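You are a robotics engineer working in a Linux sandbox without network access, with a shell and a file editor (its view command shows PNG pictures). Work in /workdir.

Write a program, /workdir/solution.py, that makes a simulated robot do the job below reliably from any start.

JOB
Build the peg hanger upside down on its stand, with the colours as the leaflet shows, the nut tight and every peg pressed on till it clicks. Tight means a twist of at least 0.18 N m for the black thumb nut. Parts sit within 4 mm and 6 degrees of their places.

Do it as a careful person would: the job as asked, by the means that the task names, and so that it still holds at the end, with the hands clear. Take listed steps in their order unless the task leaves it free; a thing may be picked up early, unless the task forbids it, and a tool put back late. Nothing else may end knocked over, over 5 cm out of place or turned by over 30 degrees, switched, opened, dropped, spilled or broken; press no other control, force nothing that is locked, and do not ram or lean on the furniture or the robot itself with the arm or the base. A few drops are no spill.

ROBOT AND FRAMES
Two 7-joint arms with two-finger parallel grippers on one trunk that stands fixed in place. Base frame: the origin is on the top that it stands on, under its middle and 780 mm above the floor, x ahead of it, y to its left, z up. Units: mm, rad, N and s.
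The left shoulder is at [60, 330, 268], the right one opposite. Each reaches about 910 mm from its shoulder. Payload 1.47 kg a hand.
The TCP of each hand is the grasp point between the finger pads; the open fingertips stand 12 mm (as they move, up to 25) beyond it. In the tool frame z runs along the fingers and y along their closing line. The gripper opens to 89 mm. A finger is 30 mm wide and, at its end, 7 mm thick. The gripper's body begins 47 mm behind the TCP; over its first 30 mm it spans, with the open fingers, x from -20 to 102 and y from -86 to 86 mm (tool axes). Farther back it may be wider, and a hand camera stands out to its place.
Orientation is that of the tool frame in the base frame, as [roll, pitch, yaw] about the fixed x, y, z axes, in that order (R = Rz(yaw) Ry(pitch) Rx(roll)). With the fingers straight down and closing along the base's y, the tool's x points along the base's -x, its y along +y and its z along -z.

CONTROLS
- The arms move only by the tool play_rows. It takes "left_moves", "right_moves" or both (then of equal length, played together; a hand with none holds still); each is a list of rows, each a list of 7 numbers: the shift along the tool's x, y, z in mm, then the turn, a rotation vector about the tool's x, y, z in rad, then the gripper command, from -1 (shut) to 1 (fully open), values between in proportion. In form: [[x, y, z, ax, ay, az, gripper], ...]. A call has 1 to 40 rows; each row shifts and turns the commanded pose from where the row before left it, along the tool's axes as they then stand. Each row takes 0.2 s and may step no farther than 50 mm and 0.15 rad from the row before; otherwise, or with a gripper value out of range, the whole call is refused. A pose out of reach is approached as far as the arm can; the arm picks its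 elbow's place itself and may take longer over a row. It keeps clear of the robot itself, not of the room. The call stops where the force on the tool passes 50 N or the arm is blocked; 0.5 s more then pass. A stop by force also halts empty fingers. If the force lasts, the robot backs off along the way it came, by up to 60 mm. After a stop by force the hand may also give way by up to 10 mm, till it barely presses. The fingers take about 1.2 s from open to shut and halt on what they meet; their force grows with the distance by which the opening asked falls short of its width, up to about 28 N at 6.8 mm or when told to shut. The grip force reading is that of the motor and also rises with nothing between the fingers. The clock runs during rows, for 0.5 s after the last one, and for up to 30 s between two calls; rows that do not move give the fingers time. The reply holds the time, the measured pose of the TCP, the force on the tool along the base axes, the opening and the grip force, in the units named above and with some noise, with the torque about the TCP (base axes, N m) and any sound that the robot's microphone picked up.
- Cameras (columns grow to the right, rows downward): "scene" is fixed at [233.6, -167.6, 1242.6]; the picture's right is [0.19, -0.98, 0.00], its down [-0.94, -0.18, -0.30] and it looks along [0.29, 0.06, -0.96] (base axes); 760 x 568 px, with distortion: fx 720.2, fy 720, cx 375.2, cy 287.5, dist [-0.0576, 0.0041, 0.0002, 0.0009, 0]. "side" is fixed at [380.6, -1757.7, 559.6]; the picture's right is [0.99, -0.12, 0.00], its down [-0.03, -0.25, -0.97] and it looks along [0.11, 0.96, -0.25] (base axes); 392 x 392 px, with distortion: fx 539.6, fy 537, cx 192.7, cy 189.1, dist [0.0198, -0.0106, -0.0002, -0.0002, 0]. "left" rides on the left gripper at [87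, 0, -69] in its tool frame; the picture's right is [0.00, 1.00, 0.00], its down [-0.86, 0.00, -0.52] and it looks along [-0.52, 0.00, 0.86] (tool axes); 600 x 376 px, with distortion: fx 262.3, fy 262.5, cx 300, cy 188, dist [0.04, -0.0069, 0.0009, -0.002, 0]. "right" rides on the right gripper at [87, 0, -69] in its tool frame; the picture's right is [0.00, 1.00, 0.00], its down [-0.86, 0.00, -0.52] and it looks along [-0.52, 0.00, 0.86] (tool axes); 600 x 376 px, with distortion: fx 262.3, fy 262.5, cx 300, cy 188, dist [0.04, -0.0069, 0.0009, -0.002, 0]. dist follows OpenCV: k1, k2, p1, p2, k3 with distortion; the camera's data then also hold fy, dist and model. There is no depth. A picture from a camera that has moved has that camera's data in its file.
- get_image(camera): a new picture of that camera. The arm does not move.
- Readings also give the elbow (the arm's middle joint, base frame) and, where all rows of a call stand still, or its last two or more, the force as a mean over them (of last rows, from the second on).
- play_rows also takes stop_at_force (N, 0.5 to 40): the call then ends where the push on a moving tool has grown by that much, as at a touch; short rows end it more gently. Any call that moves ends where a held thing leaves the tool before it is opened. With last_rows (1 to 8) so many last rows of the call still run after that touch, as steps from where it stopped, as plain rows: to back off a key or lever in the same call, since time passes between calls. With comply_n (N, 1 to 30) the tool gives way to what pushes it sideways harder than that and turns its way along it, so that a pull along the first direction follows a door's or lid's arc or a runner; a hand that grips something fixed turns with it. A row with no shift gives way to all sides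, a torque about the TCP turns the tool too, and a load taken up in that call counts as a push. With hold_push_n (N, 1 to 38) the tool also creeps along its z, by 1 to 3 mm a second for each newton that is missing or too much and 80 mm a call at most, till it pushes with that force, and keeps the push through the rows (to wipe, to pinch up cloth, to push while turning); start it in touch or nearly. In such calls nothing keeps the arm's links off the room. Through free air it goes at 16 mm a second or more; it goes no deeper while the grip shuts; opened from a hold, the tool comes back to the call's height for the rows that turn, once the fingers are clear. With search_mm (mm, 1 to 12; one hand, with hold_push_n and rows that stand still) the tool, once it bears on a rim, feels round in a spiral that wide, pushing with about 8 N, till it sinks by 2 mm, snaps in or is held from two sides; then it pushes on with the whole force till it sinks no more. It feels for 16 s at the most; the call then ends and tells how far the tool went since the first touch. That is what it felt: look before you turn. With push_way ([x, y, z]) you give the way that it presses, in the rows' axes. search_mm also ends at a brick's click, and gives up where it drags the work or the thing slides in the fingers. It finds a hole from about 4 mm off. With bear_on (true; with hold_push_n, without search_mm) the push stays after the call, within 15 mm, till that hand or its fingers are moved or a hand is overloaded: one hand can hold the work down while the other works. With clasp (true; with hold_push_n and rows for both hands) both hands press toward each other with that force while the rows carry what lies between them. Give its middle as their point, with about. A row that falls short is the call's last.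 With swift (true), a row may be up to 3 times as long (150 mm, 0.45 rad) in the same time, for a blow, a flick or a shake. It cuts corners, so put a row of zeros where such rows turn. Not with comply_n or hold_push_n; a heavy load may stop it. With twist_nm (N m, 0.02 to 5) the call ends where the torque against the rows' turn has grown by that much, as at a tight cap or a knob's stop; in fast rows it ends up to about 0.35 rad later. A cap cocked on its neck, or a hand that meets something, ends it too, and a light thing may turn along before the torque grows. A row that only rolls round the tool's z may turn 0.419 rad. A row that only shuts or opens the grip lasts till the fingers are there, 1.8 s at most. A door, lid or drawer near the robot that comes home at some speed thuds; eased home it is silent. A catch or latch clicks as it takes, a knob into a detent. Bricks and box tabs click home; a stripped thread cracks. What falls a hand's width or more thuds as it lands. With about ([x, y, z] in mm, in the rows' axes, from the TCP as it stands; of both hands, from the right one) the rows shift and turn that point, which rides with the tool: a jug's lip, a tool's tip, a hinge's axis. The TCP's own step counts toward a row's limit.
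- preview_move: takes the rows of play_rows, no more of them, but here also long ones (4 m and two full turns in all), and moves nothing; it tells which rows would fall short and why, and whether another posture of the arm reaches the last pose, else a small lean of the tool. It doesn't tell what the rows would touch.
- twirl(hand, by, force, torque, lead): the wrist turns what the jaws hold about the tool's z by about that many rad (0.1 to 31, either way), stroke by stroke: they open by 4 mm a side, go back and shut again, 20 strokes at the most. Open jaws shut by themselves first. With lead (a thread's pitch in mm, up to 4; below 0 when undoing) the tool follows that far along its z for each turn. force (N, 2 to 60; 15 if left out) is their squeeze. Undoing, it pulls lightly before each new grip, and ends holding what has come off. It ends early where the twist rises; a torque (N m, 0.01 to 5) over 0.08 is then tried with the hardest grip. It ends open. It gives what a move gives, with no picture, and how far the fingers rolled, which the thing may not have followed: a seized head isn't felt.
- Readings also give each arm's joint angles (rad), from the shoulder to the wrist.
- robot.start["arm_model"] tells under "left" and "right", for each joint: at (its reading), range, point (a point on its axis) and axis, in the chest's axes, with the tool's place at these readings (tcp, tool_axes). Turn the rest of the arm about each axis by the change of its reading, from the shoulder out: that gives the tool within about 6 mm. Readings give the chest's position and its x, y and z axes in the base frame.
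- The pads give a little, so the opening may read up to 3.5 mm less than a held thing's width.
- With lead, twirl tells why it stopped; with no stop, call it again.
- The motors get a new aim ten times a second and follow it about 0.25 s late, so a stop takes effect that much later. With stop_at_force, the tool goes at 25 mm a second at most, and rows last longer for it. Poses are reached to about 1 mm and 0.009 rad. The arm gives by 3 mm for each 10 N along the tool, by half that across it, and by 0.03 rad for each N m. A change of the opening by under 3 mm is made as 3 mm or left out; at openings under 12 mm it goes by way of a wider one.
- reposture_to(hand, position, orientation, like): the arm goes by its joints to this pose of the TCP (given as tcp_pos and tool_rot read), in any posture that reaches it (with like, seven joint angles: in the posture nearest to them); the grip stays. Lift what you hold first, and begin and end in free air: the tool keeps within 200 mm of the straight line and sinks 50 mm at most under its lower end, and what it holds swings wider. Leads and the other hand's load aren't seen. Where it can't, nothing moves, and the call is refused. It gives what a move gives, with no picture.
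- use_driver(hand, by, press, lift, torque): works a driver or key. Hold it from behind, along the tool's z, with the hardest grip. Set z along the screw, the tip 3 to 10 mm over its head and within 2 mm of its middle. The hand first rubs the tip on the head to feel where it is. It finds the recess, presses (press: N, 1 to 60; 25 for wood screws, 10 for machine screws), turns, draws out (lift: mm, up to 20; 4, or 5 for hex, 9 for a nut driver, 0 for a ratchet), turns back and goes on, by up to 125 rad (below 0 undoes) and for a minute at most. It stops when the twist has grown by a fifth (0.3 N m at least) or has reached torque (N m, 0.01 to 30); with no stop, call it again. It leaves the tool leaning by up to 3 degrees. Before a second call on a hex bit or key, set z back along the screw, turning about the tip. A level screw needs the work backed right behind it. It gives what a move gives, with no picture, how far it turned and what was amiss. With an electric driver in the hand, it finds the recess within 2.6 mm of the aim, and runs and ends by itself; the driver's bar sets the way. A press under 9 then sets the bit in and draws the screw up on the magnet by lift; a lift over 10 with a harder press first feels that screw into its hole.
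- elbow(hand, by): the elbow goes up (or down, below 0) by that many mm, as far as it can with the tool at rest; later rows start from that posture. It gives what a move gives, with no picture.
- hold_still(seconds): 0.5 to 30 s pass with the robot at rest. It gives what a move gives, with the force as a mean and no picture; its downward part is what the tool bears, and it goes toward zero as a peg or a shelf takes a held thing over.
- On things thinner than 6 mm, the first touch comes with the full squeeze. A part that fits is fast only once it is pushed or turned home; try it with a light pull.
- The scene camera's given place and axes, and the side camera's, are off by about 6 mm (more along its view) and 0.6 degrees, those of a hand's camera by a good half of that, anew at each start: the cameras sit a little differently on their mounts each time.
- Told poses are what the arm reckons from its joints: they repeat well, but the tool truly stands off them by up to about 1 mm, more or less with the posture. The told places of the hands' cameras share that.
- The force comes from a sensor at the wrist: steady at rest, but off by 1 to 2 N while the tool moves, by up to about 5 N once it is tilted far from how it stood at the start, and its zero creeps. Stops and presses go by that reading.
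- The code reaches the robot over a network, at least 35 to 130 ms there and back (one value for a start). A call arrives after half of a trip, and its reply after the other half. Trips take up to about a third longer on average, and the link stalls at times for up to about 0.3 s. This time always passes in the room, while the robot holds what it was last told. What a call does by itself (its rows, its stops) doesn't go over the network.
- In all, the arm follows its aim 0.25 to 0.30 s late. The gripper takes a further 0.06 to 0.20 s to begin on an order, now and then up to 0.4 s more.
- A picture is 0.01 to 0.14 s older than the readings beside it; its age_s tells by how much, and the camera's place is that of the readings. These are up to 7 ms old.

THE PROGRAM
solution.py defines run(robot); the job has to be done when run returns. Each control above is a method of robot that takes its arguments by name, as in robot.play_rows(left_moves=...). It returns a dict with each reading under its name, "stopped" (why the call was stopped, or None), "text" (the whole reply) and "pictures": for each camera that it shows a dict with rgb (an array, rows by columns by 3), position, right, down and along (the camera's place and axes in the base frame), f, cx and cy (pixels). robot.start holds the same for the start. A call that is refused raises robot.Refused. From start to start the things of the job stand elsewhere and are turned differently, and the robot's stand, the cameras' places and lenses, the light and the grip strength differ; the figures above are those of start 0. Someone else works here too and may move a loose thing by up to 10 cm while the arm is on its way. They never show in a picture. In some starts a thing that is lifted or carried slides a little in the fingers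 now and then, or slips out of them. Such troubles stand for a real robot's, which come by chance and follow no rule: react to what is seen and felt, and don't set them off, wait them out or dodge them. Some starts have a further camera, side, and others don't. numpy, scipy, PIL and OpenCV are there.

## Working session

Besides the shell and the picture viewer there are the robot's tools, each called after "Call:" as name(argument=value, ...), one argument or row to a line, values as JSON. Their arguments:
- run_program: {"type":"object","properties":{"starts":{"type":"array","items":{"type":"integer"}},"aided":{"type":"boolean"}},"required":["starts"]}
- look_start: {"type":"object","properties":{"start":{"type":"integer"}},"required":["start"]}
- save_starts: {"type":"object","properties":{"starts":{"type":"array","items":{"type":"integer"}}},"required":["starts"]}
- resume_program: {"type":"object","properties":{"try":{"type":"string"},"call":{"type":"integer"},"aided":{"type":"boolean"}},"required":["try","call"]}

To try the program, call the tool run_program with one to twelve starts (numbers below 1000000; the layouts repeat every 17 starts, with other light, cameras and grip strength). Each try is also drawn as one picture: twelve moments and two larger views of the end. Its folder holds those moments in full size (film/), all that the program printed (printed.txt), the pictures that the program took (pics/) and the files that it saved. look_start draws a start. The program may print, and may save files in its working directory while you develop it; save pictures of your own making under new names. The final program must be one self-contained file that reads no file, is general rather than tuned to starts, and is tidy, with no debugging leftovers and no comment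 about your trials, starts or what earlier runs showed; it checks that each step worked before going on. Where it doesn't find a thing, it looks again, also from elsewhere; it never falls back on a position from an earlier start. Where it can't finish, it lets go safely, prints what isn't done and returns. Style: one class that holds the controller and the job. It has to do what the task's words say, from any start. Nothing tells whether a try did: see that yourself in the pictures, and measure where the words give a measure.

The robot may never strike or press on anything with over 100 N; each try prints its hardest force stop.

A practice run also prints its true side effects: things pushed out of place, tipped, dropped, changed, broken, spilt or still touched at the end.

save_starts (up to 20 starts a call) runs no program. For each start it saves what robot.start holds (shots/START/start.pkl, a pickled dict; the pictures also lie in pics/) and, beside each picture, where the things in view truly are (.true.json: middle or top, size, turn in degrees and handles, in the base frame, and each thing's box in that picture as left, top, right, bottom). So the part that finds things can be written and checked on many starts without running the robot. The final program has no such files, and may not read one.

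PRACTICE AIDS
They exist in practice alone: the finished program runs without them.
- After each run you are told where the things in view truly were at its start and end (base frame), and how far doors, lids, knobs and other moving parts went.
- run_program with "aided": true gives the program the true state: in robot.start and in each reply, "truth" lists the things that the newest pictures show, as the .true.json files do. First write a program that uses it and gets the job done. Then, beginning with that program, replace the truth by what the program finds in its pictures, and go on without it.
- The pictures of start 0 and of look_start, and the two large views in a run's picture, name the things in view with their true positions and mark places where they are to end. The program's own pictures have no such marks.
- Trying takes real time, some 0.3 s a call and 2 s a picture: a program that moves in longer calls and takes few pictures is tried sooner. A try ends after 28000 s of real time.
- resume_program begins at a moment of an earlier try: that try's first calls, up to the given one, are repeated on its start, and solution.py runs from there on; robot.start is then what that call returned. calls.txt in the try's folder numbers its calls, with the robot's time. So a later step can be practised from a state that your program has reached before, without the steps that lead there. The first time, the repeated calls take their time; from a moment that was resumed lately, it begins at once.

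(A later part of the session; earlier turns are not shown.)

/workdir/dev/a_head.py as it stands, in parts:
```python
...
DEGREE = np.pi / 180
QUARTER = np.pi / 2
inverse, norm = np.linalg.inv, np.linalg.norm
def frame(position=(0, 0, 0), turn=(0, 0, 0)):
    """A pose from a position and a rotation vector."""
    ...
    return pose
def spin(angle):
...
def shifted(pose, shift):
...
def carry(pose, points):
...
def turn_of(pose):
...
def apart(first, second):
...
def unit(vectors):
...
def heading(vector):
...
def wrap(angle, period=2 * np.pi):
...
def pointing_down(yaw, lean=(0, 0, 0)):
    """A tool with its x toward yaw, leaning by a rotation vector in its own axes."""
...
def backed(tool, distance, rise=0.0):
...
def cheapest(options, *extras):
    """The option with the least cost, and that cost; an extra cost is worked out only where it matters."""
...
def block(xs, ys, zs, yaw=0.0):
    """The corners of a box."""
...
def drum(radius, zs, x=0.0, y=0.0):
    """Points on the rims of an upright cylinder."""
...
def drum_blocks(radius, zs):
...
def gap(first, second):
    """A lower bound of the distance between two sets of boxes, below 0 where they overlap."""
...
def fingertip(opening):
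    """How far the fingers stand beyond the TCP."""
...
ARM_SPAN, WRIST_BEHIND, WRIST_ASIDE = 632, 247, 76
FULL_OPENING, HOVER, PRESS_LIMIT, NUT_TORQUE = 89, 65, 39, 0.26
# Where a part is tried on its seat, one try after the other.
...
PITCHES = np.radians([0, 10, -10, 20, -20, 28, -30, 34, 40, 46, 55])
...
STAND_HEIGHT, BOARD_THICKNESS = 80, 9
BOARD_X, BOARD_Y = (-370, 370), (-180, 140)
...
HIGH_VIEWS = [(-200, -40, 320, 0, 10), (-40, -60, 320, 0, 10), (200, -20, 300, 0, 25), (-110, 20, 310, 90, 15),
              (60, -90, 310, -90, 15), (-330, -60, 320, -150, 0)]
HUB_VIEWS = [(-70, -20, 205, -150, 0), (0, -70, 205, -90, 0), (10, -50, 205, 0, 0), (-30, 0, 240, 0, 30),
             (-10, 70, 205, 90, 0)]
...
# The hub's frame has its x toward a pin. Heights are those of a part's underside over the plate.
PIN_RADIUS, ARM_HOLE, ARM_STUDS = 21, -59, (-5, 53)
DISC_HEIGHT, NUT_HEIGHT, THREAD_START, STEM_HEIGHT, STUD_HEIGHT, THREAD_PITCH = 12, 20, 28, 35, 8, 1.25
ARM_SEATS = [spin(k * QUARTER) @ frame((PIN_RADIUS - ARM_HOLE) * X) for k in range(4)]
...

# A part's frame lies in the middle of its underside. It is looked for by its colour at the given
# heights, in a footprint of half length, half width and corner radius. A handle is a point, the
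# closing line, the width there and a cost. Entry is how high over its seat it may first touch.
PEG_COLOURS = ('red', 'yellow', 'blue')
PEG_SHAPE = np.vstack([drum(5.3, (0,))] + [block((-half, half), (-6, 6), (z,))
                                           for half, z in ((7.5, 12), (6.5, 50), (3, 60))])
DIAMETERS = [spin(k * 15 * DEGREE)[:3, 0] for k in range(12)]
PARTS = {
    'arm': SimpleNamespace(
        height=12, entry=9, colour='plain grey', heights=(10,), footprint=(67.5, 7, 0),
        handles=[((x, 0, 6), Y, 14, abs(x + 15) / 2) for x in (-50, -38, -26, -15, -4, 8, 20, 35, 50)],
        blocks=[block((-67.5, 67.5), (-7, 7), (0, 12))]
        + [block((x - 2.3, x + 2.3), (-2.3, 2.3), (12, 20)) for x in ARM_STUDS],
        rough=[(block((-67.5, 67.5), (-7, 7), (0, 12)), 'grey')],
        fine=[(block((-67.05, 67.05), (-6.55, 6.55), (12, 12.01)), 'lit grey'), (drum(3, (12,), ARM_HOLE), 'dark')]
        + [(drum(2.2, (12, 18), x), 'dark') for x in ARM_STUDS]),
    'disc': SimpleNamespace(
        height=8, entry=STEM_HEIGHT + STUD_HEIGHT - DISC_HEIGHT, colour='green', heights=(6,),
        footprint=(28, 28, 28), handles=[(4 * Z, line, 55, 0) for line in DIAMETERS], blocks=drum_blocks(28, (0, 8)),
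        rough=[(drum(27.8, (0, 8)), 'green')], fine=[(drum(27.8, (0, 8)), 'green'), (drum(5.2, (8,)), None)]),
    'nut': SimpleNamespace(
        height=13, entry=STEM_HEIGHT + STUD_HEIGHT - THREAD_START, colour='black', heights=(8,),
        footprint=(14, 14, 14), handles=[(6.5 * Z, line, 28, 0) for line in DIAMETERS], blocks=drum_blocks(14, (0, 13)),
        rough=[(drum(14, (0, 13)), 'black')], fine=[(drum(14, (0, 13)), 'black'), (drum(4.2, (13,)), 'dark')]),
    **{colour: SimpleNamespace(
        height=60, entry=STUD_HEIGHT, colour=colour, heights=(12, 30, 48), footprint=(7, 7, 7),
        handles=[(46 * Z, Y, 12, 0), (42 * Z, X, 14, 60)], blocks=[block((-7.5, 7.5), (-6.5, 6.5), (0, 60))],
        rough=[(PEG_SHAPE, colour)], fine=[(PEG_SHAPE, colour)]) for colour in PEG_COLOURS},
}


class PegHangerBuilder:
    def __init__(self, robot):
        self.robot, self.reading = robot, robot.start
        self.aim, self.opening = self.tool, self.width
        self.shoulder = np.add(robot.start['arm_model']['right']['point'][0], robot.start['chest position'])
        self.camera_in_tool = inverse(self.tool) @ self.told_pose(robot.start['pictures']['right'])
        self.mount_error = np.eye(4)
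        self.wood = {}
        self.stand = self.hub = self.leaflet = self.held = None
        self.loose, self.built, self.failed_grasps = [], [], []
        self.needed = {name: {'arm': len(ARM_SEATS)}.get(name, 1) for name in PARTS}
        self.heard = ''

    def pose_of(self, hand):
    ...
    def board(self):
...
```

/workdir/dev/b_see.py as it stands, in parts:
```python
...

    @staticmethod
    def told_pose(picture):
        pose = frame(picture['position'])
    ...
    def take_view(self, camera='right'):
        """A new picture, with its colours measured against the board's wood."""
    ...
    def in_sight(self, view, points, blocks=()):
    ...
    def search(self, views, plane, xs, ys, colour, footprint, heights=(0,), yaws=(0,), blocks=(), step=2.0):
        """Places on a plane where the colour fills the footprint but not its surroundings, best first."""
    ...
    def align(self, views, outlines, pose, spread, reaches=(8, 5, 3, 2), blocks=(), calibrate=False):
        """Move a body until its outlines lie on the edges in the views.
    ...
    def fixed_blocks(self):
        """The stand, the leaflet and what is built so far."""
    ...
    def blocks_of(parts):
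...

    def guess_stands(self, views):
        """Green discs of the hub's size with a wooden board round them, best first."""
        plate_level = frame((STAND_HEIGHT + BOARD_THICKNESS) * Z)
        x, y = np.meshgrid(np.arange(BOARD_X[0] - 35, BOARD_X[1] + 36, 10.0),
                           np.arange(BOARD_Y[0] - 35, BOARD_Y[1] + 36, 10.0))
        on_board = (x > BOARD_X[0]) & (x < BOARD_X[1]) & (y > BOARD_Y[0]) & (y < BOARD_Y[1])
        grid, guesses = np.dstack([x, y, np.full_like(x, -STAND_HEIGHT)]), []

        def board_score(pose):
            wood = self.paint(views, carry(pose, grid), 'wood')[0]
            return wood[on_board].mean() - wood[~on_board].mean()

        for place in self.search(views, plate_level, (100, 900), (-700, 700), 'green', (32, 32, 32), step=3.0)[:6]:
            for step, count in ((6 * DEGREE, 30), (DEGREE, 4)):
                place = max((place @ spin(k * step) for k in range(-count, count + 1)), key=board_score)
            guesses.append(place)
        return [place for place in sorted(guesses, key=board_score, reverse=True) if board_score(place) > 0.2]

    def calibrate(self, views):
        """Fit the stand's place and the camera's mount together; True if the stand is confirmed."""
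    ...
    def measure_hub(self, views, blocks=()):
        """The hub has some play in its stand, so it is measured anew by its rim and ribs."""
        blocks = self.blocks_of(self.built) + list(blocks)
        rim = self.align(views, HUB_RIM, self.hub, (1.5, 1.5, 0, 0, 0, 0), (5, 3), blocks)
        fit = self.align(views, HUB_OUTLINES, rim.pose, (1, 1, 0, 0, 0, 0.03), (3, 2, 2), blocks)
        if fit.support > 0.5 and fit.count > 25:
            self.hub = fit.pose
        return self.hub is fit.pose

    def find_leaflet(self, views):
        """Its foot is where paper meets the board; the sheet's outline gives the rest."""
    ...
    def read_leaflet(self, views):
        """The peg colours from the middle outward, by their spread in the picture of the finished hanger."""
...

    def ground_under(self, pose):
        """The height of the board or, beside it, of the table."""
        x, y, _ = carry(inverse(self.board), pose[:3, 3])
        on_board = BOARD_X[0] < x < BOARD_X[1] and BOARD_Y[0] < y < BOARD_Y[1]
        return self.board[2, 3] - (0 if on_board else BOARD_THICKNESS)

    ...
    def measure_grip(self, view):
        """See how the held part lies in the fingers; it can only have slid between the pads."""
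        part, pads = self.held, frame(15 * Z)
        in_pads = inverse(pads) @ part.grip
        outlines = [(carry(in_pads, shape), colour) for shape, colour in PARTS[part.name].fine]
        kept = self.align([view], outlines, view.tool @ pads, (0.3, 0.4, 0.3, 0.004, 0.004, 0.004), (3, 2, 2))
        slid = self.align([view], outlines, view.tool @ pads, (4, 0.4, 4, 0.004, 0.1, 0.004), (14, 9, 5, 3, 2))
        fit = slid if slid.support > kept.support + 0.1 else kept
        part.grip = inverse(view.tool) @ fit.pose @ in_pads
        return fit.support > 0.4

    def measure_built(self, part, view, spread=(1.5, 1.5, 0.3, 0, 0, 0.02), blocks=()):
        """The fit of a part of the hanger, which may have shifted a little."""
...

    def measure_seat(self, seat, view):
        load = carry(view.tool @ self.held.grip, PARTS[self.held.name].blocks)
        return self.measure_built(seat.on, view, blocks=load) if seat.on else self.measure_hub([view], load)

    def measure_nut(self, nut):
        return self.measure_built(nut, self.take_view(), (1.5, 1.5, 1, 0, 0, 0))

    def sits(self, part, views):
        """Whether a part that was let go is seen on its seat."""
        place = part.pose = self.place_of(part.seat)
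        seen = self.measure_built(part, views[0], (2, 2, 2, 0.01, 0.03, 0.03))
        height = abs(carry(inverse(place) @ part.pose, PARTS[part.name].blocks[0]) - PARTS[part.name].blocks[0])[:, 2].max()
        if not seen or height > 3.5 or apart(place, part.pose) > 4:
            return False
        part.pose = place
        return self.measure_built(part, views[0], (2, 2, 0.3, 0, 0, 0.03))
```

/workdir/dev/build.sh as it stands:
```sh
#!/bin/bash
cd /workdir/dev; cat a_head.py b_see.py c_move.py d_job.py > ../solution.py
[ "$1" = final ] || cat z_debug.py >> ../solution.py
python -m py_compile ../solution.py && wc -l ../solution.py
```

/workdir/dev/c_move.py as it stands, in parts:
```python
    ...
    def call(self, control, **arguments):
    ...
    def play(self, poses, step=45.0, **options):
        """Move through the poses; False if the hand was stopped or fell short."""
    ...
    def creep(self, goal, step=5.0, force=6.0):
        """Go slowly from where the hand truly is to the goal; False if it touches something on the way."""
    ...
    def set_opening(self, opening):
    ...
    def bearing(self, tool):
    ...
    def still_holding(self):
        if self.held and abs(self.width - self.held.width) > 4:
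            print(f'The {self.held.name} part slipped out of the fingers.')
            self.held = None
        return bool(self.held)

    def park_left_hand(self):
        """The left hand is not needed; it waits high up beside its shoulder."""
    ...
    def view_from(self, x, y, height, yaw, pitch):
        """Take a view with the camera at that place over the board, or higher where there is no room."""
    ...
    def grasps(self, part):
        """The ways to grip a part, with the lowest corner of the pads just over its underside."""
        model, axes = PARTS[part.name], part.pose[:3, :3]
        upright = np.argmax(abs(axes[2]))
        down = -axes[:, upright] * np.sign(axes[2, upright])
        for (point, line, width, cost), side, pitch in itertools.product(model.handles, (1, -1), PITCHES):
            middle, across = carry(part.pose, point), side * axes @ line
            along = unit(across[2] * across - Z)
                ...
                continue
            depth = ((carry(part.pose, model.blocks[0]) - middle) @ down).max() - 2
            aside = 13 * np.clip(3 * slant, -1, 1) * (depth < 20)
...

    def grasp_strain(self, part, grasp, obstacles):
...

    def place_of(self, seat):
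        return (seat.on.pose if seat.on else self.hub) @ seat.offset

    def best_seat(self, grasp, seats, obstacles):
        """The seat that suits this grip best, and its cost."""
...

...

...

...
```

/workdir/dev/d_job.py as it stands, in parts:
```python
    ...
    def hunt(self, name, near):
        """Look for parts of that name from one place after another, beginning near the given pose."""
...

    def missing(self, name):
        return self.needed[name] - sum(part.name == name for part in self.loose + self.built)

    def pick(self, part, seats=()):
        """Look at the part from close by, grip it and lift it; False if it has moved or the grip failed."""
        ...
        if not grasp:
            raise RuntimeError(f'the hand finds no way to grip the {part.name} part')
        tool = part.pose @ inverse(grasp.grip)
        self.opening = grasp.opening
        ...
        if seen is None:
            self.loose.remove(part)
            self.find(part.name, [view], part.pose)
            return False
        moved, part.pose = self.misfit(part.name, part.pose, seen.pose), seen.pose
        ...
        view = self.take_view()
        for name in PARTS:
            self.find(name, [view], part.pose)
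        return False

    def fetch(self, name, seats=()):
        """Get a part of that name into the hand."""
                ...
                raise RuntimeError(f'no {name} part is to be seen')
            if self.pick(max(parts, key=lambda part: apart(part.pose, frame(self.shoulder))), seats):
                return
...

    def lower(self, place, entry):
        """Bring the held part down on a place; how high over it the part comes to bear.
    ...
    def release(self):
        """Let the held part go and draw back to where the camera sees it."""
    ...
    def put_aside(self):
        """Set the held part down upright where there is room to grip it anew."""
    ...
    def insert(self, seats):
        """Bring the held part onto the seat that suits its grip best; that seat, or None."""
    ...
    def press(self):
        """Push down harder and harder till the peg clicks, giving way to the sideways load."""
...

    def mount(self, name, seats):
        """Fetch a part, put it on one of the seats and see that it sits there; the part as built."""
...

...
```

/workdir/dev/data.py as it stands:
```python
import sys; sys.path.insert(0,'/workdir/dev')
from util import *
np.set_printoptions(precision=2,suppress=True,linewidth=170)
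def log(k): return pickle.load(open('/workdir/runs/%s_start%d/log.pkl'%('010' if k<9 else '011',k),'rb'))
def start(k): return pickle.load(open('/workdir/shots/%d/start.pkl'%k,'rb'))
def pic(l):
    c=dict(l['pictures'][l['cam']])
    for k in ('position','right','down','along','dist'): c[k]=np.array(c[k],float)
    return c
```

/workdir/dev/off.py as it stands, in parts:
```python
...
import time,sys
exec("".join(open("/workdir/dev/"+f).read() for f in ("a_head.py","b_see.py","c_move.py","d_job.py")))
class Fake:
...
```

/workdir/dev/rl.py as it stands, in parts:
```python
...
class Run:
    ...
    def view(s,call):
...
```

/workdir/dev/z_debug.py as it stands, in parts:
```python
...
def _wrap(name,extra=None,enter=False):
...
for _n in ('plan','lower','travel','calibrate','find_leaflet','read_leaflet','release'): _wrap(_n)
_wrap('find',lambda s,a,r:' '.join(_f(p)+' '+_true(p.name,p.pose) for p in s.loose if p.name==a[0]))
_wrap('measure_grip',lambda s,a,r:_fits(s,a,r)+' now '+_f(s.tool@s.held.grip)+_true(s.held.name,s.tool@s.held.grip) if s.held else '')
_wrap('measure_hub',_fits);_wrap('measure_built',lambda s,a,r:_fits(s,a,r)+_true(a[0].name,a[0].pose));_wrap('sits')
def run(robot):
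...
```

View /workdir/pics/c4_a.png

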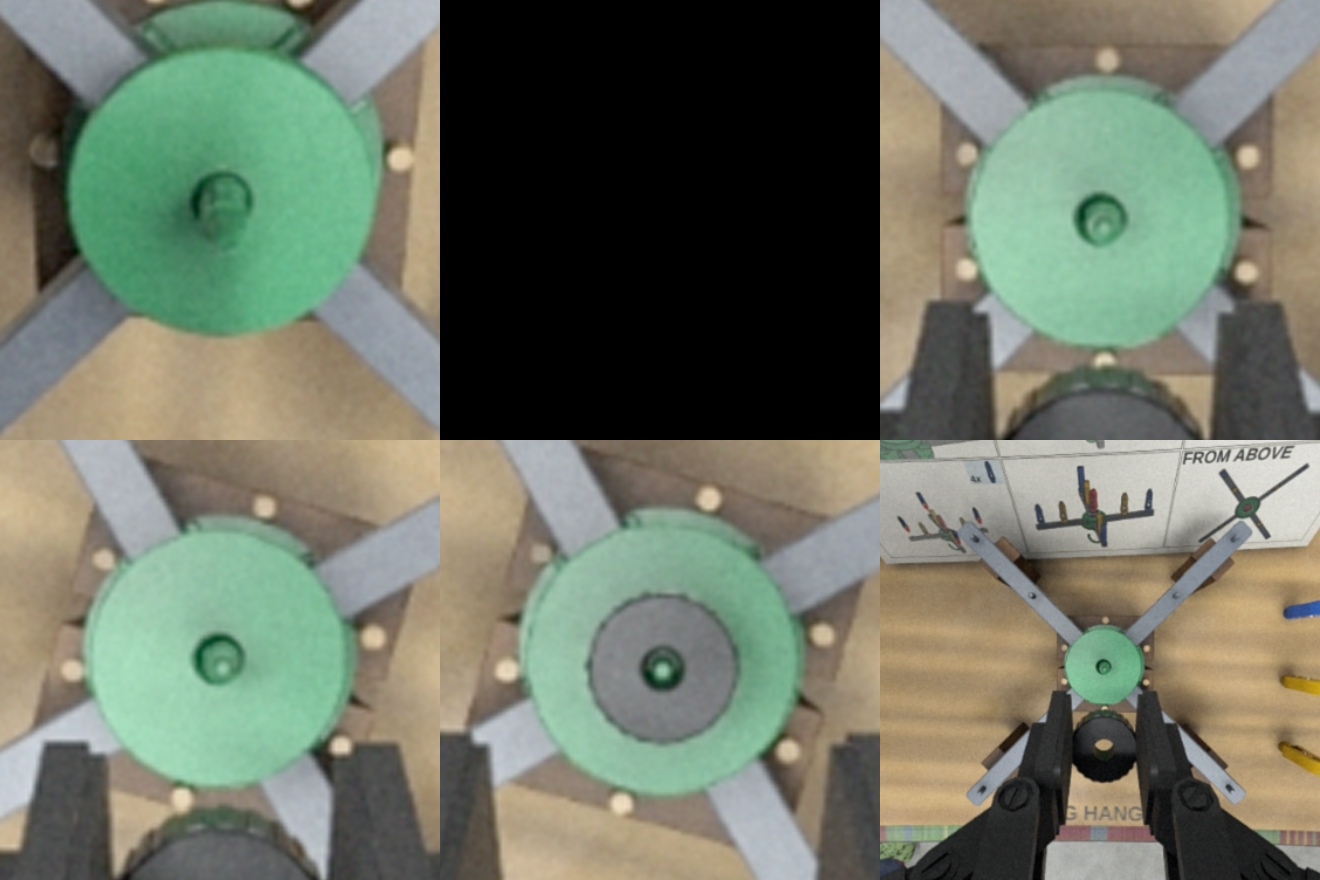

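```bash
cd /workdir/dev; cp a_head.py a_head_v2.py; cp b_see.py b_see_v2.py; cp c_move.py c_move_v2.py; cp d_job.py d_job_v2.py
python - <<'E'
import re
def sub(f,a,b):
    s=open(f).read(); assert s.count(a)==1,(f,a,s.count(a)); open(f,'w').write(s.replace(a,b))
def between(f,a,b,new):
    s=open(f).read(); i=s.index(a); j=s.index(b,i) if b else len(s); open(f,'w').write(s[:i]+new+s[j:])

sub('a_head.py',"FULL_OPENING, HOVER, PRESS_LIMIT, NUT_TORQUE = 89, 65, 39, 0.26","FULL_OPENING, HOVER, PRESS_LIMIT = 89, 65, 39\n# The twist, in N m, that the nut is run down with, and the twist that it then has to bear.\nNUT_TORQUE, PROOF_TORQUE = 0.26, 0.22")
sub('a_head.py',"PIN_RADIUS, ARM_HOLE, ARM_STUDS = 21, -59, (-5, 53)\n","PIN_RADIUS, ARM_HOLE, ARM_STUDS, HUB_PLAY = 21, -59, (-5, 53), 2.1 * DEGREE\n")
between('a_head.py',"# A part's frame lies in","class PegHangerBuilder",'''PEG_COLOURS = ('red', 'yellow', 'blue')
PEG_SHAPE = np.vstack([drum(5.3, (0,))] + [block((-half, half), (-6, 6), (z,))
                                           for half, z in ((7.5, 12), (6.5, 50), (3, 60))])
DIAMETERS = [spin(k * 15 * DEGREE)[:3, 0] for k in range(12)]
UPRIGHT = [np.eye(4)]


def tipped(angle, directions):
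    return [spin(2 * np.pi * k / directions) @ frame(turn=angle * DEGREE * Y) for k in range(directions)]


# A part's frame lies in the middle of its underside. Entry is how high over its seat it may first touch.
# A look is the heights where its colour is looked for, a footprint of half length, half width and corner
# radius, and the attitudes that it may have there. A handle is a point, the closing line, the width
# there, how far the pads may reach beyond the point, and a cost.
PARTS = {
    'arm': SimpleNamespace(
        height=12, entry=9, colour='plain grey',
        looks=[((10,), (67.5, 7, 0), UPRIGHT),
               ((10,), (67.5, 7, 0), [frame(turn=roll * DEGREE * X) for roll in (30, -30, 90, -90)])],
        handles=[((x, 0, 6), line, width, 9, abs(x + 15) / 2 + cost) for x in (-50, -38, -26, -15, -4, 8, 20, 35, 50)
                 for line, width, cost in ((Y, 14, 0),)] + [((ARM_STUDS[0], 0, 17), X, 4.5, 3.5, 90)],
        blocks=[block((-67.5, 67.5), (-7, 7), (0, 12))]
        + [block((x - 2.3, x + 2.3), (-2.3, 2.3), (12, 20)) for x in ARM_STUDS],
        rough=[(block((-67.5, 67.5), (-7, 7), (0, 12)), 'grey')],
        fine=[(block((-67.05, 67.05), (-6.55, 6.55), (12, 12.01)), 'lit grey'), (drum(3, (12,), ARM_HOLE), 'dark')]
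        + [(drum(2.2, (12, 18), x), 'dark') for x in ARM_STUDS]),
    'disc': SimpleNamespace(
        height=8, entry=STEM_HEIGHT + STUD_HEIGHT - DISC_HEIGHT, colour='green',
        looks=[((6,), (28, 28, 28), UPRIGHT), ((12,), (26, 26, 26), tipped(25, 4))],
        handles=[(4 * Z, line, 55, 9, 0) for line in DIAMETERS], blocks=drum_blocks(28, (0, 8)),
        rough=[(drum(27.8, (0, 8)), 'green')], fine=[(drum(27.8, (0, 8)), 'green'), (drum(5.2, (8,)), None)]),
    'nut': SimpleNamespace(
        height=13, entry=STEM_HEIGHT + STUD_HEIGHT - THREAD_START, colour='black',
        looks=[((8,), (14, 14, 14), UPRIGHT), ((14,), (12, 12, 12), tipped(40, 6) + tipped(90, 6))],
        handles=[(6.5 * Z, line, 28, 14, 0) for line in DIAMETERS], blocks=drum_blocks(14, (0, 13)),
        rough=[(drum(14, (0, 13)), 'black')], fine=[(drum(14, (0, 13)), 'black'), (drum(4.2, (13,)), 'dark')]),
    **{colour: SimpleNamespace(
        height=60, entry=STUD_HEIGHT, colour=colour,
        looks=[((12, 30, 48), (7, 7, 7), UPRIGHT),
               ((8,), (30, 7, 4), [lying @ spin(roll) for lying in tipped(90, 2) for roll in (0, QUARTER)])],
        handles=[(46 * Z, Y, 12, 46, 0), (42 * Z, X, 14, 42, 60)], blocks=[block((-7.5, 7.5), (-6.5, 6.5), (0, 60))],
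        rough=[(PEG_SHAPE, colour)], fine=[(PEG_SHAPE, colour)]) for colour in PEG_COLOURS},
}


''')
sub('a_head.py',"""        self.needed = {name: {'arm': len(ARM_SEATS)}.get(name, 1) for name in PARTS}
        self.heard = ''
""","""        self.needed = {'arm': len(ARM_SEATS), 'disc': 1, 'nut': 1}
        self.tight, self.heard = False, ''
""")

sub('b_see.py',"if fit.support > 0.5 and fit.count > 25:\n            self.hub","if fit.support > 0.5 and fit.count > 7:\n            self.hub")
between('b_see.py',"    def ground_under","    @staticmethod\n    def misfit",'''    def on_board(self, pose):
        x, y, _ = carry(inverse(self.board), pose[:3, 3])
        return BOARD_X[0] < x < BOARD_X[1] and BOARD_Y[0] < y < BOARD_Y[1]

    def rested(self, name, attitude, middle):
        """The part in that attitude with its middle over that point, resting on the board or the table."""
        outline = carry(attitude, PARTS[name].rough[0][0])
        ground = self.board[2, 3] - (0 if self.on_board(frame(middle)) else BOARD_THICKNESS)
        return shifted(attitude, (*(middle - outline.mean(0))[:2], ground - outline[:, 2].min()))

    def examine(self, name, guess, views, blocks):
        """The part near the guess, lying level or propped on an edge; None if it is not there."""
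        model, fits = PARTS[name], []
        turn_spread = np.array({'arm': (0.1, 0.2, 0.1), 'disc': (0.2, 0.2, 0), 'nut': (0.2, 0.2, 0)}.get(name, (0.25,) * 3))
        free = self.align(views, model.rough, guess, (6, 6, 6, *turn_spread), (10, 7, 5, 3), blocks)
        if free.support < 0.4:
            return None
        up = np.eye(3)[abs(free.pose[2, :3]).argmax()]
        leaning = free.pose[:3, :3] @ up * np.sign(free.pose[2, :3] @ up)
        level = frame(turn=unit(np.cross(leaning, Z)) * np.arccos(min(leaning[2], 1))) @ free.pose
        level = self.rested(name, level, carry(free.pose, model.rough[0][0]).mean(0))
        for pose, spread, bonus in ((level, (*(3 - 2.3 * up), *(turn_spread * up)), 0.06),
                                    (free.pose, (3, 3, 3, *turn_spread), 0)):
            for yaw in (0, np.pi) if name == 'arm' else (0,):
                fit = self.align(views, model.fine, pose @ spin(yaw), spread, (5, 4, 3, 2, 2), blocks)
                fit.score = (fit.support + np.mean(list(fit.shares.values()) or [0])) / 2 + bonus
                fits.append(fit)
            best = max(fits, key=lambda fit: fit.score)
            if best.score > 1:
                break
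        score = best.score - (0 if self.on_board(best.pose) else 0.2)
        return SimpleNamespace(name=name, pose=best.pose, score=score) if score > 0.65 and best.count > 14 else None

    def find(self, name, views, near=None):
        """Note the loose parts of that name that the views show, and forget those that are gone."""
        model, wanted = PARTS[name], self.unbuilt(name)
        others = [part for part in self.loose if part.name != name]
        blocks = self.fixed_blocks() + self.blocks_of(others)
        xs, ys = np.add(BOARD_X, (-110, 110)), np.add(BOARD_Y, (-50, 110))
        if near is not None:
            xs, ys = (value + np.array([-190, 190]) for value in carry(inverse(self.board), near[:3, 3])[:2])

        def showing(pose):
            close = sorted(views, key=lambda view: apart(view.pose, pose))
            return [view for view in close if self.in_sight(view, carry(pose, [10 * Z]), blocks)[0]][:4]

        found = [part for part in self.loose if part.name == name and not showing(part.pose)]
        for heights, footprint, attitudes in model.looks:
            if sum(part.score > 0.85 for part in found) >= wanted:
                break
            yaws = np.radians(np.arange(0, 180, 4)) if footprint[0] > footprint[1] else (0,)
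            places = self.search(views, self.board, xs, ys, model.colour, footprint, heights, yaws, blocks)
            parts = [self.examine(name, self.rested(name, place @ attitude, place[:3, 3]), showing(place), blocks)
                     for place in places[:wanted + 4] for attitude in attitudes]
            parts, found = sorted(filter(None, found + parts), key=lambda part: -part.score), []
            for part in parts:
                if not found or gap(self.blocks_of([part]), self.blocks_of(found)) > -4:
                    found.append(part)
        self.loose = others + found[:wanted]

''')
sub('b_see.py',"fit = slid if slid.support > kept.support + 0.1 else kept","fit = slid if slid.support > kept.support + 0.1 and slid.count > kept.count + 12 else kept")
between('b_see.py',"    def measure_seat","    def measure_nut",'''    def measure_hanger(self, views):
        """Once the nut is tight the hanger is one body, which can turn and shift a little in the stand."""
        arms = self.built_parts('arm')
        outlines = [(carry(inverse(self.hub) @ arm.pose, shape), colour)
                    for arm in arms for shape, colour in PARTS['arm'].fine]
        blocks = self.blocks_of(part for part in self.built if part.name != 'arm') + self.load_blocks()
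        fit = self.align(views, outlines, self.hub, (1.5, 1.5, 0, 0, 0, 0.04), (14, 8, 4, 2), blocks)
        if fit.support > 0.4 and fit.count > 25:
            change, self.hub = fit.pose @ inverse(self.hub), fit.pose
            for part in self.built:
                part.pose = change @ part.pose
        return self.hub is fit.pose

    def measure_seat(self, seat, view):
        if self.tight:
            self.measure_hanger([view])
        load = self.load_blocks()
        return self.measure_built(seat.on, view, blocks=load) if seat.on else self.measure_hub([view], load)

''')
sub('b_see.py',"""    def guess_stands""","""    def load_blocks(self):
        return list(carry(self.tool @ self.held.grip, PARTS[self.held.name].blocks)) if self.held else []

    def guess_stands""")
between('b_see.py',"    def sits",None,'''    def sits(self, part, view):
        """Whether a part that was let go is seen on its seat."""
        place = part.pose = self.place_of(part.seat)
        seen, corners = self.measure_built(part, view, (2, 2, 2, 0.01, 0.03, 0.03)), PARTS[part.name].blocks[0]
        height = abs(carry(part.pose, corners) - carry(place, corners))[:, 2].max()
        if not seen or height > 3.5 or apart(place, part.pose) > 4:
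            return False
        part.pose = place
        return self.measure_built(part, view, (2, 2, 0.3, 0, 0, 0.03))
''')

sub('c_move.py',"abs(self.width - self.held.width) > 4:","abs(self.width - self.held.width) > min(4, self.held.width / 2):")
sub('c_move.py',"for (point, line, width, cost), side, pitch in itertools.product(model.handles, (1, -1), PITCHES):","for (point, line, width, room, cost), side, pitch in itertools.product(model.handles, (1, -1), PITCHES):")
sub('c_move.py',"depth = ((carry(part.pose, model.blocks[0]) - middle) @ down).max() - 2","depth = min(((carry(part.pose, model.blocks[0]) - middle) @ down).max() - 2, room)")
between('c_move.py',"    def place_of","    def best_seat",'''    def grasp_cost(self, part, more_obstacles=()):
        obstacles = self.obstacles(but=part) + list(more_obstacles)
        return cheapest(list(self.grasps(part)), lambda grasp: self.grasp_strain(part, grasp, obstacles))[1]

    def place_of(self, seat):
        """Where a part belongs on its seat.

        Running the nut down takes the hub to the end of its play while the arms stay on their posts,
        so each arm is aimed at where the hub will then point.
        """
        place = (seat.on.pose if seat.on else self.hub) @ seat.offset
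        if seat.on is None and norm(seat.offset[:2, 3]) > 0:
            skew = wrap(heading(self.stand[:, 0]) + QUARTER / 2 - HUB_PLAY - heading(self.hub[:, 0]))
            pin = frame(ARM_HOLE * X)
            place = place @ pin @ spin(np.clip(1.2 * skew, -0.055, 0.055)) @ inverse(pin)
        return place

''')
between('d_job.py',"    def missing","    def pick",'''    def built_parts(self, name):
        return [part for part in self.built if part.name == name]

    def unbuilt(self, name):
        return self.needed[name] - len(self.built_parts(name))

    def missing(self, name):
        return self.unbuilt(name) - sum(part.name == name for part in self.loose)

''')
sub('d_job.py',"""            raise RuntimeError(f'the hand finds no way to grip the {part.name} part')
""","""            self.loose.remove(part)
            return False
""")
sub('d_job.py',"        for name in PARTS:\n            self.find(name, [view], part.pose)","        for name in self.needed:\n            self.find(name, [view], part.pose)")
sub('d_job.py',"max(parts, key=lambda part: apart(part.pose, frame(self.shoulder)))","min(parts, key=self.grasp_cost)")
between('d_job.py',"    def mount",None,'''    def true_up(self):
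        """Turn and shift the hanger, by the part in the hand, to the middle of its play in the stand."""
        for _ in range(4):
            if not self.measure_hanger([self.take_view()]):
                return
            ends = np.array([carry(inverse(self.stand) @ arm.pose, ARM_STUDS[1] * X) for arm in self.built_parts('arm')])
            middle = ends.mean(0) * (1, 1, 0)
            turn = np.mean([wrap(heading(end - middle) - QUARTER / 2, QUARTER) for end in ends])
            if abs(turn) < 0.5 * DEGREE and norm(middle) < 1.2:
                return
            self.creep(self.stand @ spin(-turn) @ frame(-middle) @ inverse(self.stand) @ self.tool, 1, 4)

    def mount(self, name, seats):
        """Fetch a part, put it on one of the seats and see that it sits there."""
        for _ in range(6):
            self.fetch(name, seats)
            seat = self.insert(seats)
            if seat is None:
                if self.held:
                    self.put_aside()
                continue
            fast = name not in PEG_COLOURS or self.press()
            if fast and name in PEG_COLOURS and seat.on.name == 'arm':
                self.true_up()
            part = self.release()
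            part.seat = seat
            if fast and self.sits(part, self.take_view()):
                self.built.append(part)
                return
            self.loose.append(part)
        raise RuntimeError(f'the {name} part does not go onto its seat')

    # The job

    def survey(self):
        """Find the stand and the parts, and read the pegs' colours off the leaflet."""
        for camera in ('scene', 'right', 'scene'):
            for guess in self.guess_stands([self.take_view(camera)])[:2]:
                self.stand = self.hub = guess
                self.wood, self.mount_error = {}, np.eye(4)
                views = [self.view_from(*place) for place in HIGH_VIEWS + HUB_VIEWS]
                colours = self.calibrate(views) and self.find_leaflet(views) and self.read_leaflet(views)
                if colours:
                    self.needed.update(zip(colours, (1, 4, 4)))
                    for name in self.needed:
                        self.find(name, views)
                    return
        raise RuntimeError('the stand and the leaflet are not to be seen')

    def clear_round_stand(self):
        """Move the parts aside that the hand could not reach well once the arms are on."""
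        arms = self.blocks_of(SimpleNamespace(name='arm', pose=self.hub @ offset) for offset in ARM_SEATS)

        def hemmed_in(part):
            return part.name not in PEG_COLOURS and self.grasp_cost(part, arms) > max(45, self.grasp_cost(part) + 10)

        for _ in range(12):
            for name in self.needed:
                if self.missing(name) > 0:
                    self.hunt(name, self.board @ frame(BOARD_X[0] * X))
            part = min(filter(hemmed_in, self.loose), key=self.grasp_cost, default=None)
            if part is None:
                break
            if self.pick(part):
                self.put_aside()

    def bears_twist(self):
        """Grip the nut and turn it on slowly; True if it stands the proof torque."""
        self.set_opening(0)
        unloaded = self.reading['right_wrist_torque'][2]
        self.call('play_rows', right_moves=[[0, 0, 0, 0, 0, 0.004, -1]] * 40, twist_nm=PROOF_TORQUE)
        self.aim = self.tool
        return self.reading['right_wrist_torque'][2] - unloaded > PROOF_TORQUE - 0.02

    def tighten(self):
        """Run the nut down the thread, gripping it anew about its measured axis each time."""
        nut, = self.built_parts('nut')
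        for _ in range(9):
            tool = shifted(pointing_down(self.bearing(nut.pose)), nut.pose[:3, 3] + (fingertip(28) + 4) * Z)
            self.opening = 42
            if not (self.travel(backed(tool, HOVER)) and self.measure_nut(nut)):
                continue
            tool[:3, 3] = nut.pose[:3, 3] + (fingertip(28) + 4) * Z
            if self.creep(backed(tool, 25)) and self.creep(backed(tool, 10), 3) and self.creep(tool, 2):
                self.call('twirl', hand='right', by=13, lead=THREAD_PITCH, torque=NUT_TORQUE)
                self.aim, self.opening = self.tool, self.width
                travel = nut.pose[2, 3] - self.hub[2, 3] - NUT_HEIGHT
                sunk = min(self.reading['fingers rolled'] * THREAD_PITCH / (2 * np.pi), travel)
                nut.pose = shifted(nut.pose, -sunk * Z)
                self.tight = 'torque asked for' in self.reading['text'] and travel - sunk < 2.5 and self.bears_twist()
                if self.tight:
                    self.true_up()
                self.set_opening(42)
            self.play([backed(self.aim, HOVER)], 15)
            if self.tight:
                nut.pose = frame((*nut.pose[:2, 3], self.hub[2, 3] + NUT_HEIGHT), turn_of(self.stand))
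                return
        raise RuntimeError('the nut does not come tight')

    def free_seats(self, name):
        """The seats for the next part of that name; a peg is best turned as the leaflet draws it."""
        def seats(on, offset, turns, cost=0):
            return [SimpleNamespace(on=on, offset=offset @ spin(turn * DEGREE), cost=cost) for turn in turns]

        if name == 'arm':
            return seats(None, ARM_SEATS[len(self.built)], (0,))
        if name not in PEG_COLOURS:
            return seats(None, frame({'disc': DISC_HEIGHT, 'nut': THREAD_START}[name] * Z), range(0, 360, 15))
        ring = [colour for colour in self.needed if colour in PEG_COLOURS].index(name)
        stud = frame((ARM_STUDS[ring - 1], 0, PARTS['arm'].height) if ring else (STEM_HEIGHT - NUT_HEIGHT) * Z)
        taken = [peg.seat.on for peg in self.built_parts(name)]
        return [seat for on in self.built_parts('arm' if ring else 'nut') if all(on is not other for other in taken)
                for seat in seats(on, stud, (0, 180)) + seats(on, stud, (45, 90, 135, 225, 270, 315), 50)]

    def build(self):
        """The leaflet's steps: the arms, the disc, the nut, then the pegs from the middle outward."""
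        if self.leaflet is None:
            self.park_left_hand()
            self.survey()
        if not self.built:
            self.clear_round_stand()
        for name in self.needed:
            while self.unbuilt(name):
                self.mount(name, self.free_seats(name))
            if name == 'nut' and not self.tight:
                self.tighten()

    def withdraw(self):
        """Set down what the hand still holds and take the hand well clear."""
        if self.still_holding():
            try:
                self.put_aside()
            except RuntimeError:
                self.lower(self.rested(self.held.name, self.tool @ self.held.grip, self.tool[:3, 3]), 0)
                self.release()
        if self.stand is not None:
            self.view_from(*HIGH_VIEWS[0])

    def run(self):
        try:
            self.build()
            print('The peg hanger is built.')
        except (RuntimeError, self.robot.Refused) as trouble:
            left = [f'{self.unbuilt(name)} x {name}' for name in self.needed if self.unbuilt(name)]
            print(f'Not done, because {trouble}. Not mounted: {", ".join(left) or "nothing"}.',
                  'The nut is tight.' if self.tight else 'The nut is not tight.')
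        self.withdraw()


def run(robot):
    PegHangerBuilder(robot).run()
''')
E
./build.sh; cat off.py plan_test.py
```

```text
1273 ../solution.py
from data import *
import time,sys
exec("".join(open("/workdir/dev/"+f).read() for f in ("a_head.py","b_see.py","c_move.py","d_job.py")))
class Fake:
    def __init__(s,k): s.start=start(k)
    def get_image(s,camera): return {'pictures':{camera:s.pic}}
def views(b,L):
    o=[]
    for l in L:
        b.robot.pic=l['pictures'][l['cam']];o.append(b.take_view(l['cam']))
    return o
def setup(k):
    L=log(k);b=PegHangerBuilder(Fake(k));g=b.guess_stands(views(b,L[:1]))
    V=views(b,[L[4]]+[l for l in L if l['cam']=='right'])[1:]
    b.stand=g[0];ok=b.calibrate(V[1:10])
    T=list({(t['name'],tuple(t['centre'])):t for l in L for t in l['truth']}.values())
    return b,V,T,g,ok
if __name__=='__main__':
  for k in eval(sys.argv[1]):
    t0=time.time();b,V,T,g,ok=setup(k);S=V[:11]
    print(k,[(x[:2,3].round().tolist(),round(heading(x[:,0])/DEGREE)) for x in g],ok,b.stand[:3,3],'hub %.2f'%(heading(b.hub[:,0])/DEGREE),end=' ')
    lf=b.find_leaflet(S);rel=inverse(b.board)@b.leaflet if lf else np.eye(4)
    print('leaf',rel[:3,3].round(),Rotation.from_matrix(rel[:3,:3]).as_euler('xyz',degrees=True).round(1),b.read_leaflet(S) if lf else None,'%.1fs'%(time.time()-t0))
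    for n in PARTS:
        b.find(n,S);tt=[t for t in T if n+' ' in t['name']+' '];o=[]
        for p in b.loose:
            if p.name!=n: continue
            c=carry(p.pose,[0,0,10 if n=='arm' else PARTS[n].height/2]);t=min(tt,key=lambda t:norm(t['centre']-c))
            e=norm(t['centre']-c);dy=wrap(heading(p.pose[:,0])/DEGREE-t['yaw'],360 if n=='arm' else 180) if n not in('nut','disc') else 0
            tl=np.arccos(p.pose[2,2])/DEGREE
            o.append(('%.2f'%p.score)+('!!e%.0f,y%.0f,t%.0f/%s'%(e,dy,tl,t["tilt"]) if e>2.5 or abs(dy)>(2 if n=='arm' else 7) or abs(tl-t['tilt'])>3 else ''))
        print('  ',n,*o,'MISSING' if len(o)<{'arm':4,'yellow':4,'blue':4}.get(n,1) else '',end='')
    print('  %.1fs'%(time.time()-t0))
from off import *
class R(Fake):
    def preview_move(s,**k): return {'text':''}
def show(g,p):
    if g is None: return 'NONE'
    t=p.pose@inverse(g.grip);y,l=yaw_and_lean(t);return 'y%.0f p%.0f o%.0f x%.0f z%.0f'%(y/DEGREE,l[1]/DEGREE,g.opening,inverse(g.grip)[0,3],t[2,3])
for k in eval(sys.argv[1]):
    b,V,T,g,ok=setup(k);b.find_leaflet(V[:11]);b.robot.preview_move=lambda **k:{'text':''}
    for n in PARTS: b.find(n,V[:-3] if n not in PEG_COLOURS else V[:4]+V[-3:])
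    arms=[SimpleNamespace(name='arm',pose=b.hub@o) for o in ARM_SEATS]
    t0=time.time();o=[]
    for p in b.loose:
        if p.name in PEG_COLOURS and k: continue
        ob=b.obstacles(but=p)
        g,c=cheapest(list(b.grasps(p)),lambda g:b.grasp_strain(p,g,ob))
        ob=ob+b.blocks_of(arms)
        g2,c2=cheapest(list(b.grasps(p)),lambda g:b.grasp_strain(p,g,ob))
        if c2>20 or k==0: o.append('   %s %s c%.0f %s | with arms c%.0f %s'%(p.name,carry(inverse(b.board),p.pose[:3,3]).round(),c,show(g,p),c2,show(g2,p)))
    print(k,len(b.loose),'%.1fs'%(time.time()-t0));print('\n'.join(o))
```

```bash
cd /workdir/dev; sed -i "s/    b.stand=g\[0\];ok=b.calibrate(V\[1:10\])/    b.stand=g[0];ok=b.calibrate(V[1:10]);b.needed.update(red=1,yellow=4,blue=4)/" off.py
(python off.py 'range(0,9)' > o1.txt 2>&1 &  python off.py 'range(9,17)' > o2.txt 2>&1; wait); cat o1.txt o2.txt | cut -c1-260
```

```text
0 [([493.0, -46.0], 45), ([439.0, -145.0], -138)] True [489.57 -36.83  88.24] hub 89.63 leaf [-11. 104.   8.] [57.   0.3  1.9] ('red', 'yellow', 'blue') 2.0s
   arm 1.05 1.03 1.02 1.02    disc 1.03    nut 0.73    red 0.91    yellow 1.03 1.00 0.98 0.94    blue 1.04 1.00 0.95 0.92   25.5s
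1 [([493.0, -34.0], 45), ([409.0, -304.0], 130)] True [491.06 -37.32  89.14] hub 89.68 leaf [ -9. 105.   7.] [57.   0.1  3.1] ('red', 'yellow', 'blue') 2.2s
   arm 1.05 1.03 1.02 1.02    disc 1.00    nut 0.97    red 0.97!!e1,y9,t0/0    yellow 1.04 1.03 0.96 0.94    blue 1.03 0.97 0.97 0.95   17.7s
2 [([502.0, -37.0], 44), ([331.0, -337.0], -127)] True [490.22 -38.67  87.47] hub 89.63 leaf [ -9. 105.   7.] [57.   0.4  3.3] ('red', 'yellow', 'blue') 1.9s
   arm 1.04 1.03 1.02 0.94    disc 1.06    nut 0.97    red 0.90!!e2,y7,t0/0    yellow 1.01 0.98 0.93 0.90    blue 1.04 0.98 0.96 0.90   18.4s
3 [([493.0, -46.0], 44), ([268.0, -322.0], -137)] True [490.43 -37.45  89.21] hub 89.66 leaf [ -9. 105.   8.] [57.1  0.3  2.8] ('red', 'yellow', 'blue') 1.6s
   arm 1.02 1.01 1.00 0.98    disc 0.76    nut 1.05    red 0.91!!e1,y9,t0/0    yellow 1.03 0.95 0.95 0.90    blue 1.04 1.00 0.98 0.90   17.3s
4 [([499.0, -37.0], 45), ([403.0, -349.0], 118)] True [490.06 -37.37  88.53] hub 89.76 leaf [ -8. 105.   7.] [57.2  0.3  3.2] ('red', 'yellow', 'blue') 1.6s
   arm 1.04 1.01 0.99 0.96    disc 1.00    nut 0.96    red 0.91!!e1,y10,t0/0    yellow 1.02 0.97 0.94 0.92    blue 1.02 0.99 0.96 0.88   17.4s
5 [([478.0, -31.0], 44)] True [490.57 -38.69  88.3 ] hub 89.74 leaf [-10. 104.   8.] [57.2  0.4  2.5] ('red', 'yellow', 'blue') 1.6s
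   arm 1.06 1.02 0.99 0.99    disc 1.04    nut 1.06    red 0.92!!e3,y8,t0/0    yellow 1.01 0.98 0.97 0.91!!e3,y-1,t0/0    blue 1.02 1.01 0.97 0.91   20.1s
6 [([490.0, -37.0], 45)] True [490.97 -36.52  87.97] hub 89.72 leaf [-14. 102.   8.] [56.9 -0.1  0.6] ('red', 'yellow', 'blue') 1.6s
   arm 1.05 1.04 1.02 1.02    disc 0.71!!e3,y0,t18/18    nut 1.00    red 0.89    yellow 1.01 1.00 0.99 0.94    blue 1.02 0.98 0.95 0.91   21.9s
7 [([496.0, -40.0], 44), ([322.0, -241.0], 46)] True [490.23 -37.03  88.4 ] hub 89.70 leaf [ -9. 104.   8.] [57.1  0.3  2.7] ('red', 'yellow', 'blue') 1.9s
   arm 1.02 1.02 0.99 0.67    disc 1.06    nut 1.06    red 0.94!!e1,y9,t0/0    yellow 1.02 1.02 0.97 0.94    blue 1.01 0.99 0.97 0.89   21.6s
8 [([481.0, -31.0], 45), ([442.0, -319.0], 135)] True [490.2  -37.85  88.96] hub 89.83 leaf [-10. 105.   7.] [57.1  0.3  2.9] ('red', 'yellow', 'blue') 1.5s
   arm 1.04 1.04 1.03 1.00    disc 1.01    nut 0.97    red 0.94!!e2,y8,t0/0    yellow 1.01 0.95 0.95 0.91    blue 1.04 1.00 0.99 0.88   9.0s
/workdir/dev/off.py:30: RuntimeWarning: invalid value encountered in arccos
  tl=np.arccos(p.pose[2,2])/DEGREE
9 [([487.0, -46.0], 45), ([364.0, -211.0], -137)] True [489.09 -36.74  87.9 ] hub 89.69 leaf [ -8. 105.   8.] [57.1  0.4  3.4] ('red', 'yellow', 'blue') 2.0s
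   arm 1.02 1.02 1.01 1.00    disc 1.02    nut 1.06!!e3,y0,t0/0    red 0.92!!e2,y9,t0/0    yellow 1.00 0.95 0.95 0.92    blue 1.04 0.99 0.99 0.88   21.7s
10 [([478.0, -37.0], 45), ([550.0, -124.0], -136)] True [489.79 -37.55  88.58] hub 89.81 leaf [-10. 105.   8.] [57.   0.4  2.8] ('red', 'yellow', 'blue') 3.3s
   arm 1.05 1.05 1.00 0.98    disc 0.92    nut 1.02    red 0.94!!e1,y8,t0/0    yellow 1.01 0.97 0.96 0.95    blue 1.00 0.99 0.96 0.89   20.0s
11 [([487.0, -43.0], 44), ([451.0, -343.0], 132)] True [490.8  -36.72  88.85] hub 89.71 leaf [ -8. 106.   8.] [57.2  0.2  3.4] ('red', 'yellow', 'blue') 2.1s
   arm 1.04 1.01 1.00 0.97    disc 0.99    nut 0.93    red 0.95!!e0,y9,t0/0    yellow 1.02 0.98 0.93 0.89    blue 1.02 0.99 0.99 0.88   16.3s
12 [([496.0, -34.0], 45), ([382.0, -358.0], 109)] True [491.11 -38.4   90.15] hub 89.72 leaf [-13. 103.   7.] [57.3  0.1  1.8] ('red', 'yellow', 'blue') 1.9s
   arm 1.03 1.01 1.00 0.98    disc 1.02    nut 0.96    red 0.95!!e3,y8,t0/0    yellow 1.01 0.99 0.95 0.94    blue 1.04 0.98!!e3,y0,t0/0 0.97!!e3,y4,t0/0 0.88   17.8s
13 [([484.0, -46.0], 45), ([547.0, -121.0], -146)] True [490.45 -37.46  88.18] hub 89.87 leaf [-12. 104.   8.] [57.   0.2  1.8] ('red', 'yellow', 'blue') 2.5s
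   arm 1.05 1.04 1.03 1.02    disc 0.95    nut 0.69    red 0.95    yellow 1.02 0.99 0.96 0.91    blue 1.06 0.99 0.95 0.88   16.8s
14 [([490.0, -49.0], 45), ([322.0, -241.0], 178)] True [491.05 -37.24  88.89] hub 89.81 leaf [-11. 104.   7.] [57.1  0.1  2.2] ('red', 'yellow', 'blue') 2.6s
   arm 1.05 1.02 1.00 0.98    disc 1.04    nut 0.96    red 0.90    yellow 1.01 1.00 0.97 0.96    blue 1.06 1.01 0.89 0.88   17.7s
15 [([493.0, -43.0], 45), ([604.0, -181.0], -144)] True [491.12 -37.85  89.17] hub 89.74 leaf [ -9. 105.   7.] [57.1  0.2  3.1] ('red', 'yellow', 'blue') 2.0s
   arm 1.01 1.00 0.99 0.96    disc 1.02    nut 0.96    red 0.91!!e1,y9,t0/0    yellow 1.01 0.99 0.92 0.90    blue 1.02 0.98 0.95 0.88   16.9s
16 [([481.0, -31.0], 44), ([532.0, -115.0], -147)] True [491.13 -36.65  88.05] hub 89.79 leaf [-11. 105.   7.] [57.1  0.   2.3] ('red', 'yellow', 'blue') 2.1s
   arm 1.04 1.04 1.03 1.01    disc 1.00    nut 0.98    red 0.88!!e1,y8,t0/0    yellow 1.03 0.98 0.95 0.90    blue 0.99 0.98 0.98 0.93   20.5s
```

```bash
cd /workdir/dev; sed -i "s/^_wrap('measure_hub',_fits);/_wrap('measure_hanger',_fits);_wrap('bears_twist',lambda s,a,r:s.reading['right_wrist_torque']);_wrap('measure_hub',_fits);/" z_debug.py
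python - <<'E'
s=open('z_debug.py').read()
s=s.replace("_wrap('find',","_wrap('examine_close');_wrap('find',")
open('z_debug.py','w').write(s.replace("_wrap('examine_close');",""))
E
./build.sh
```

```text
1273 ../solution.py
```

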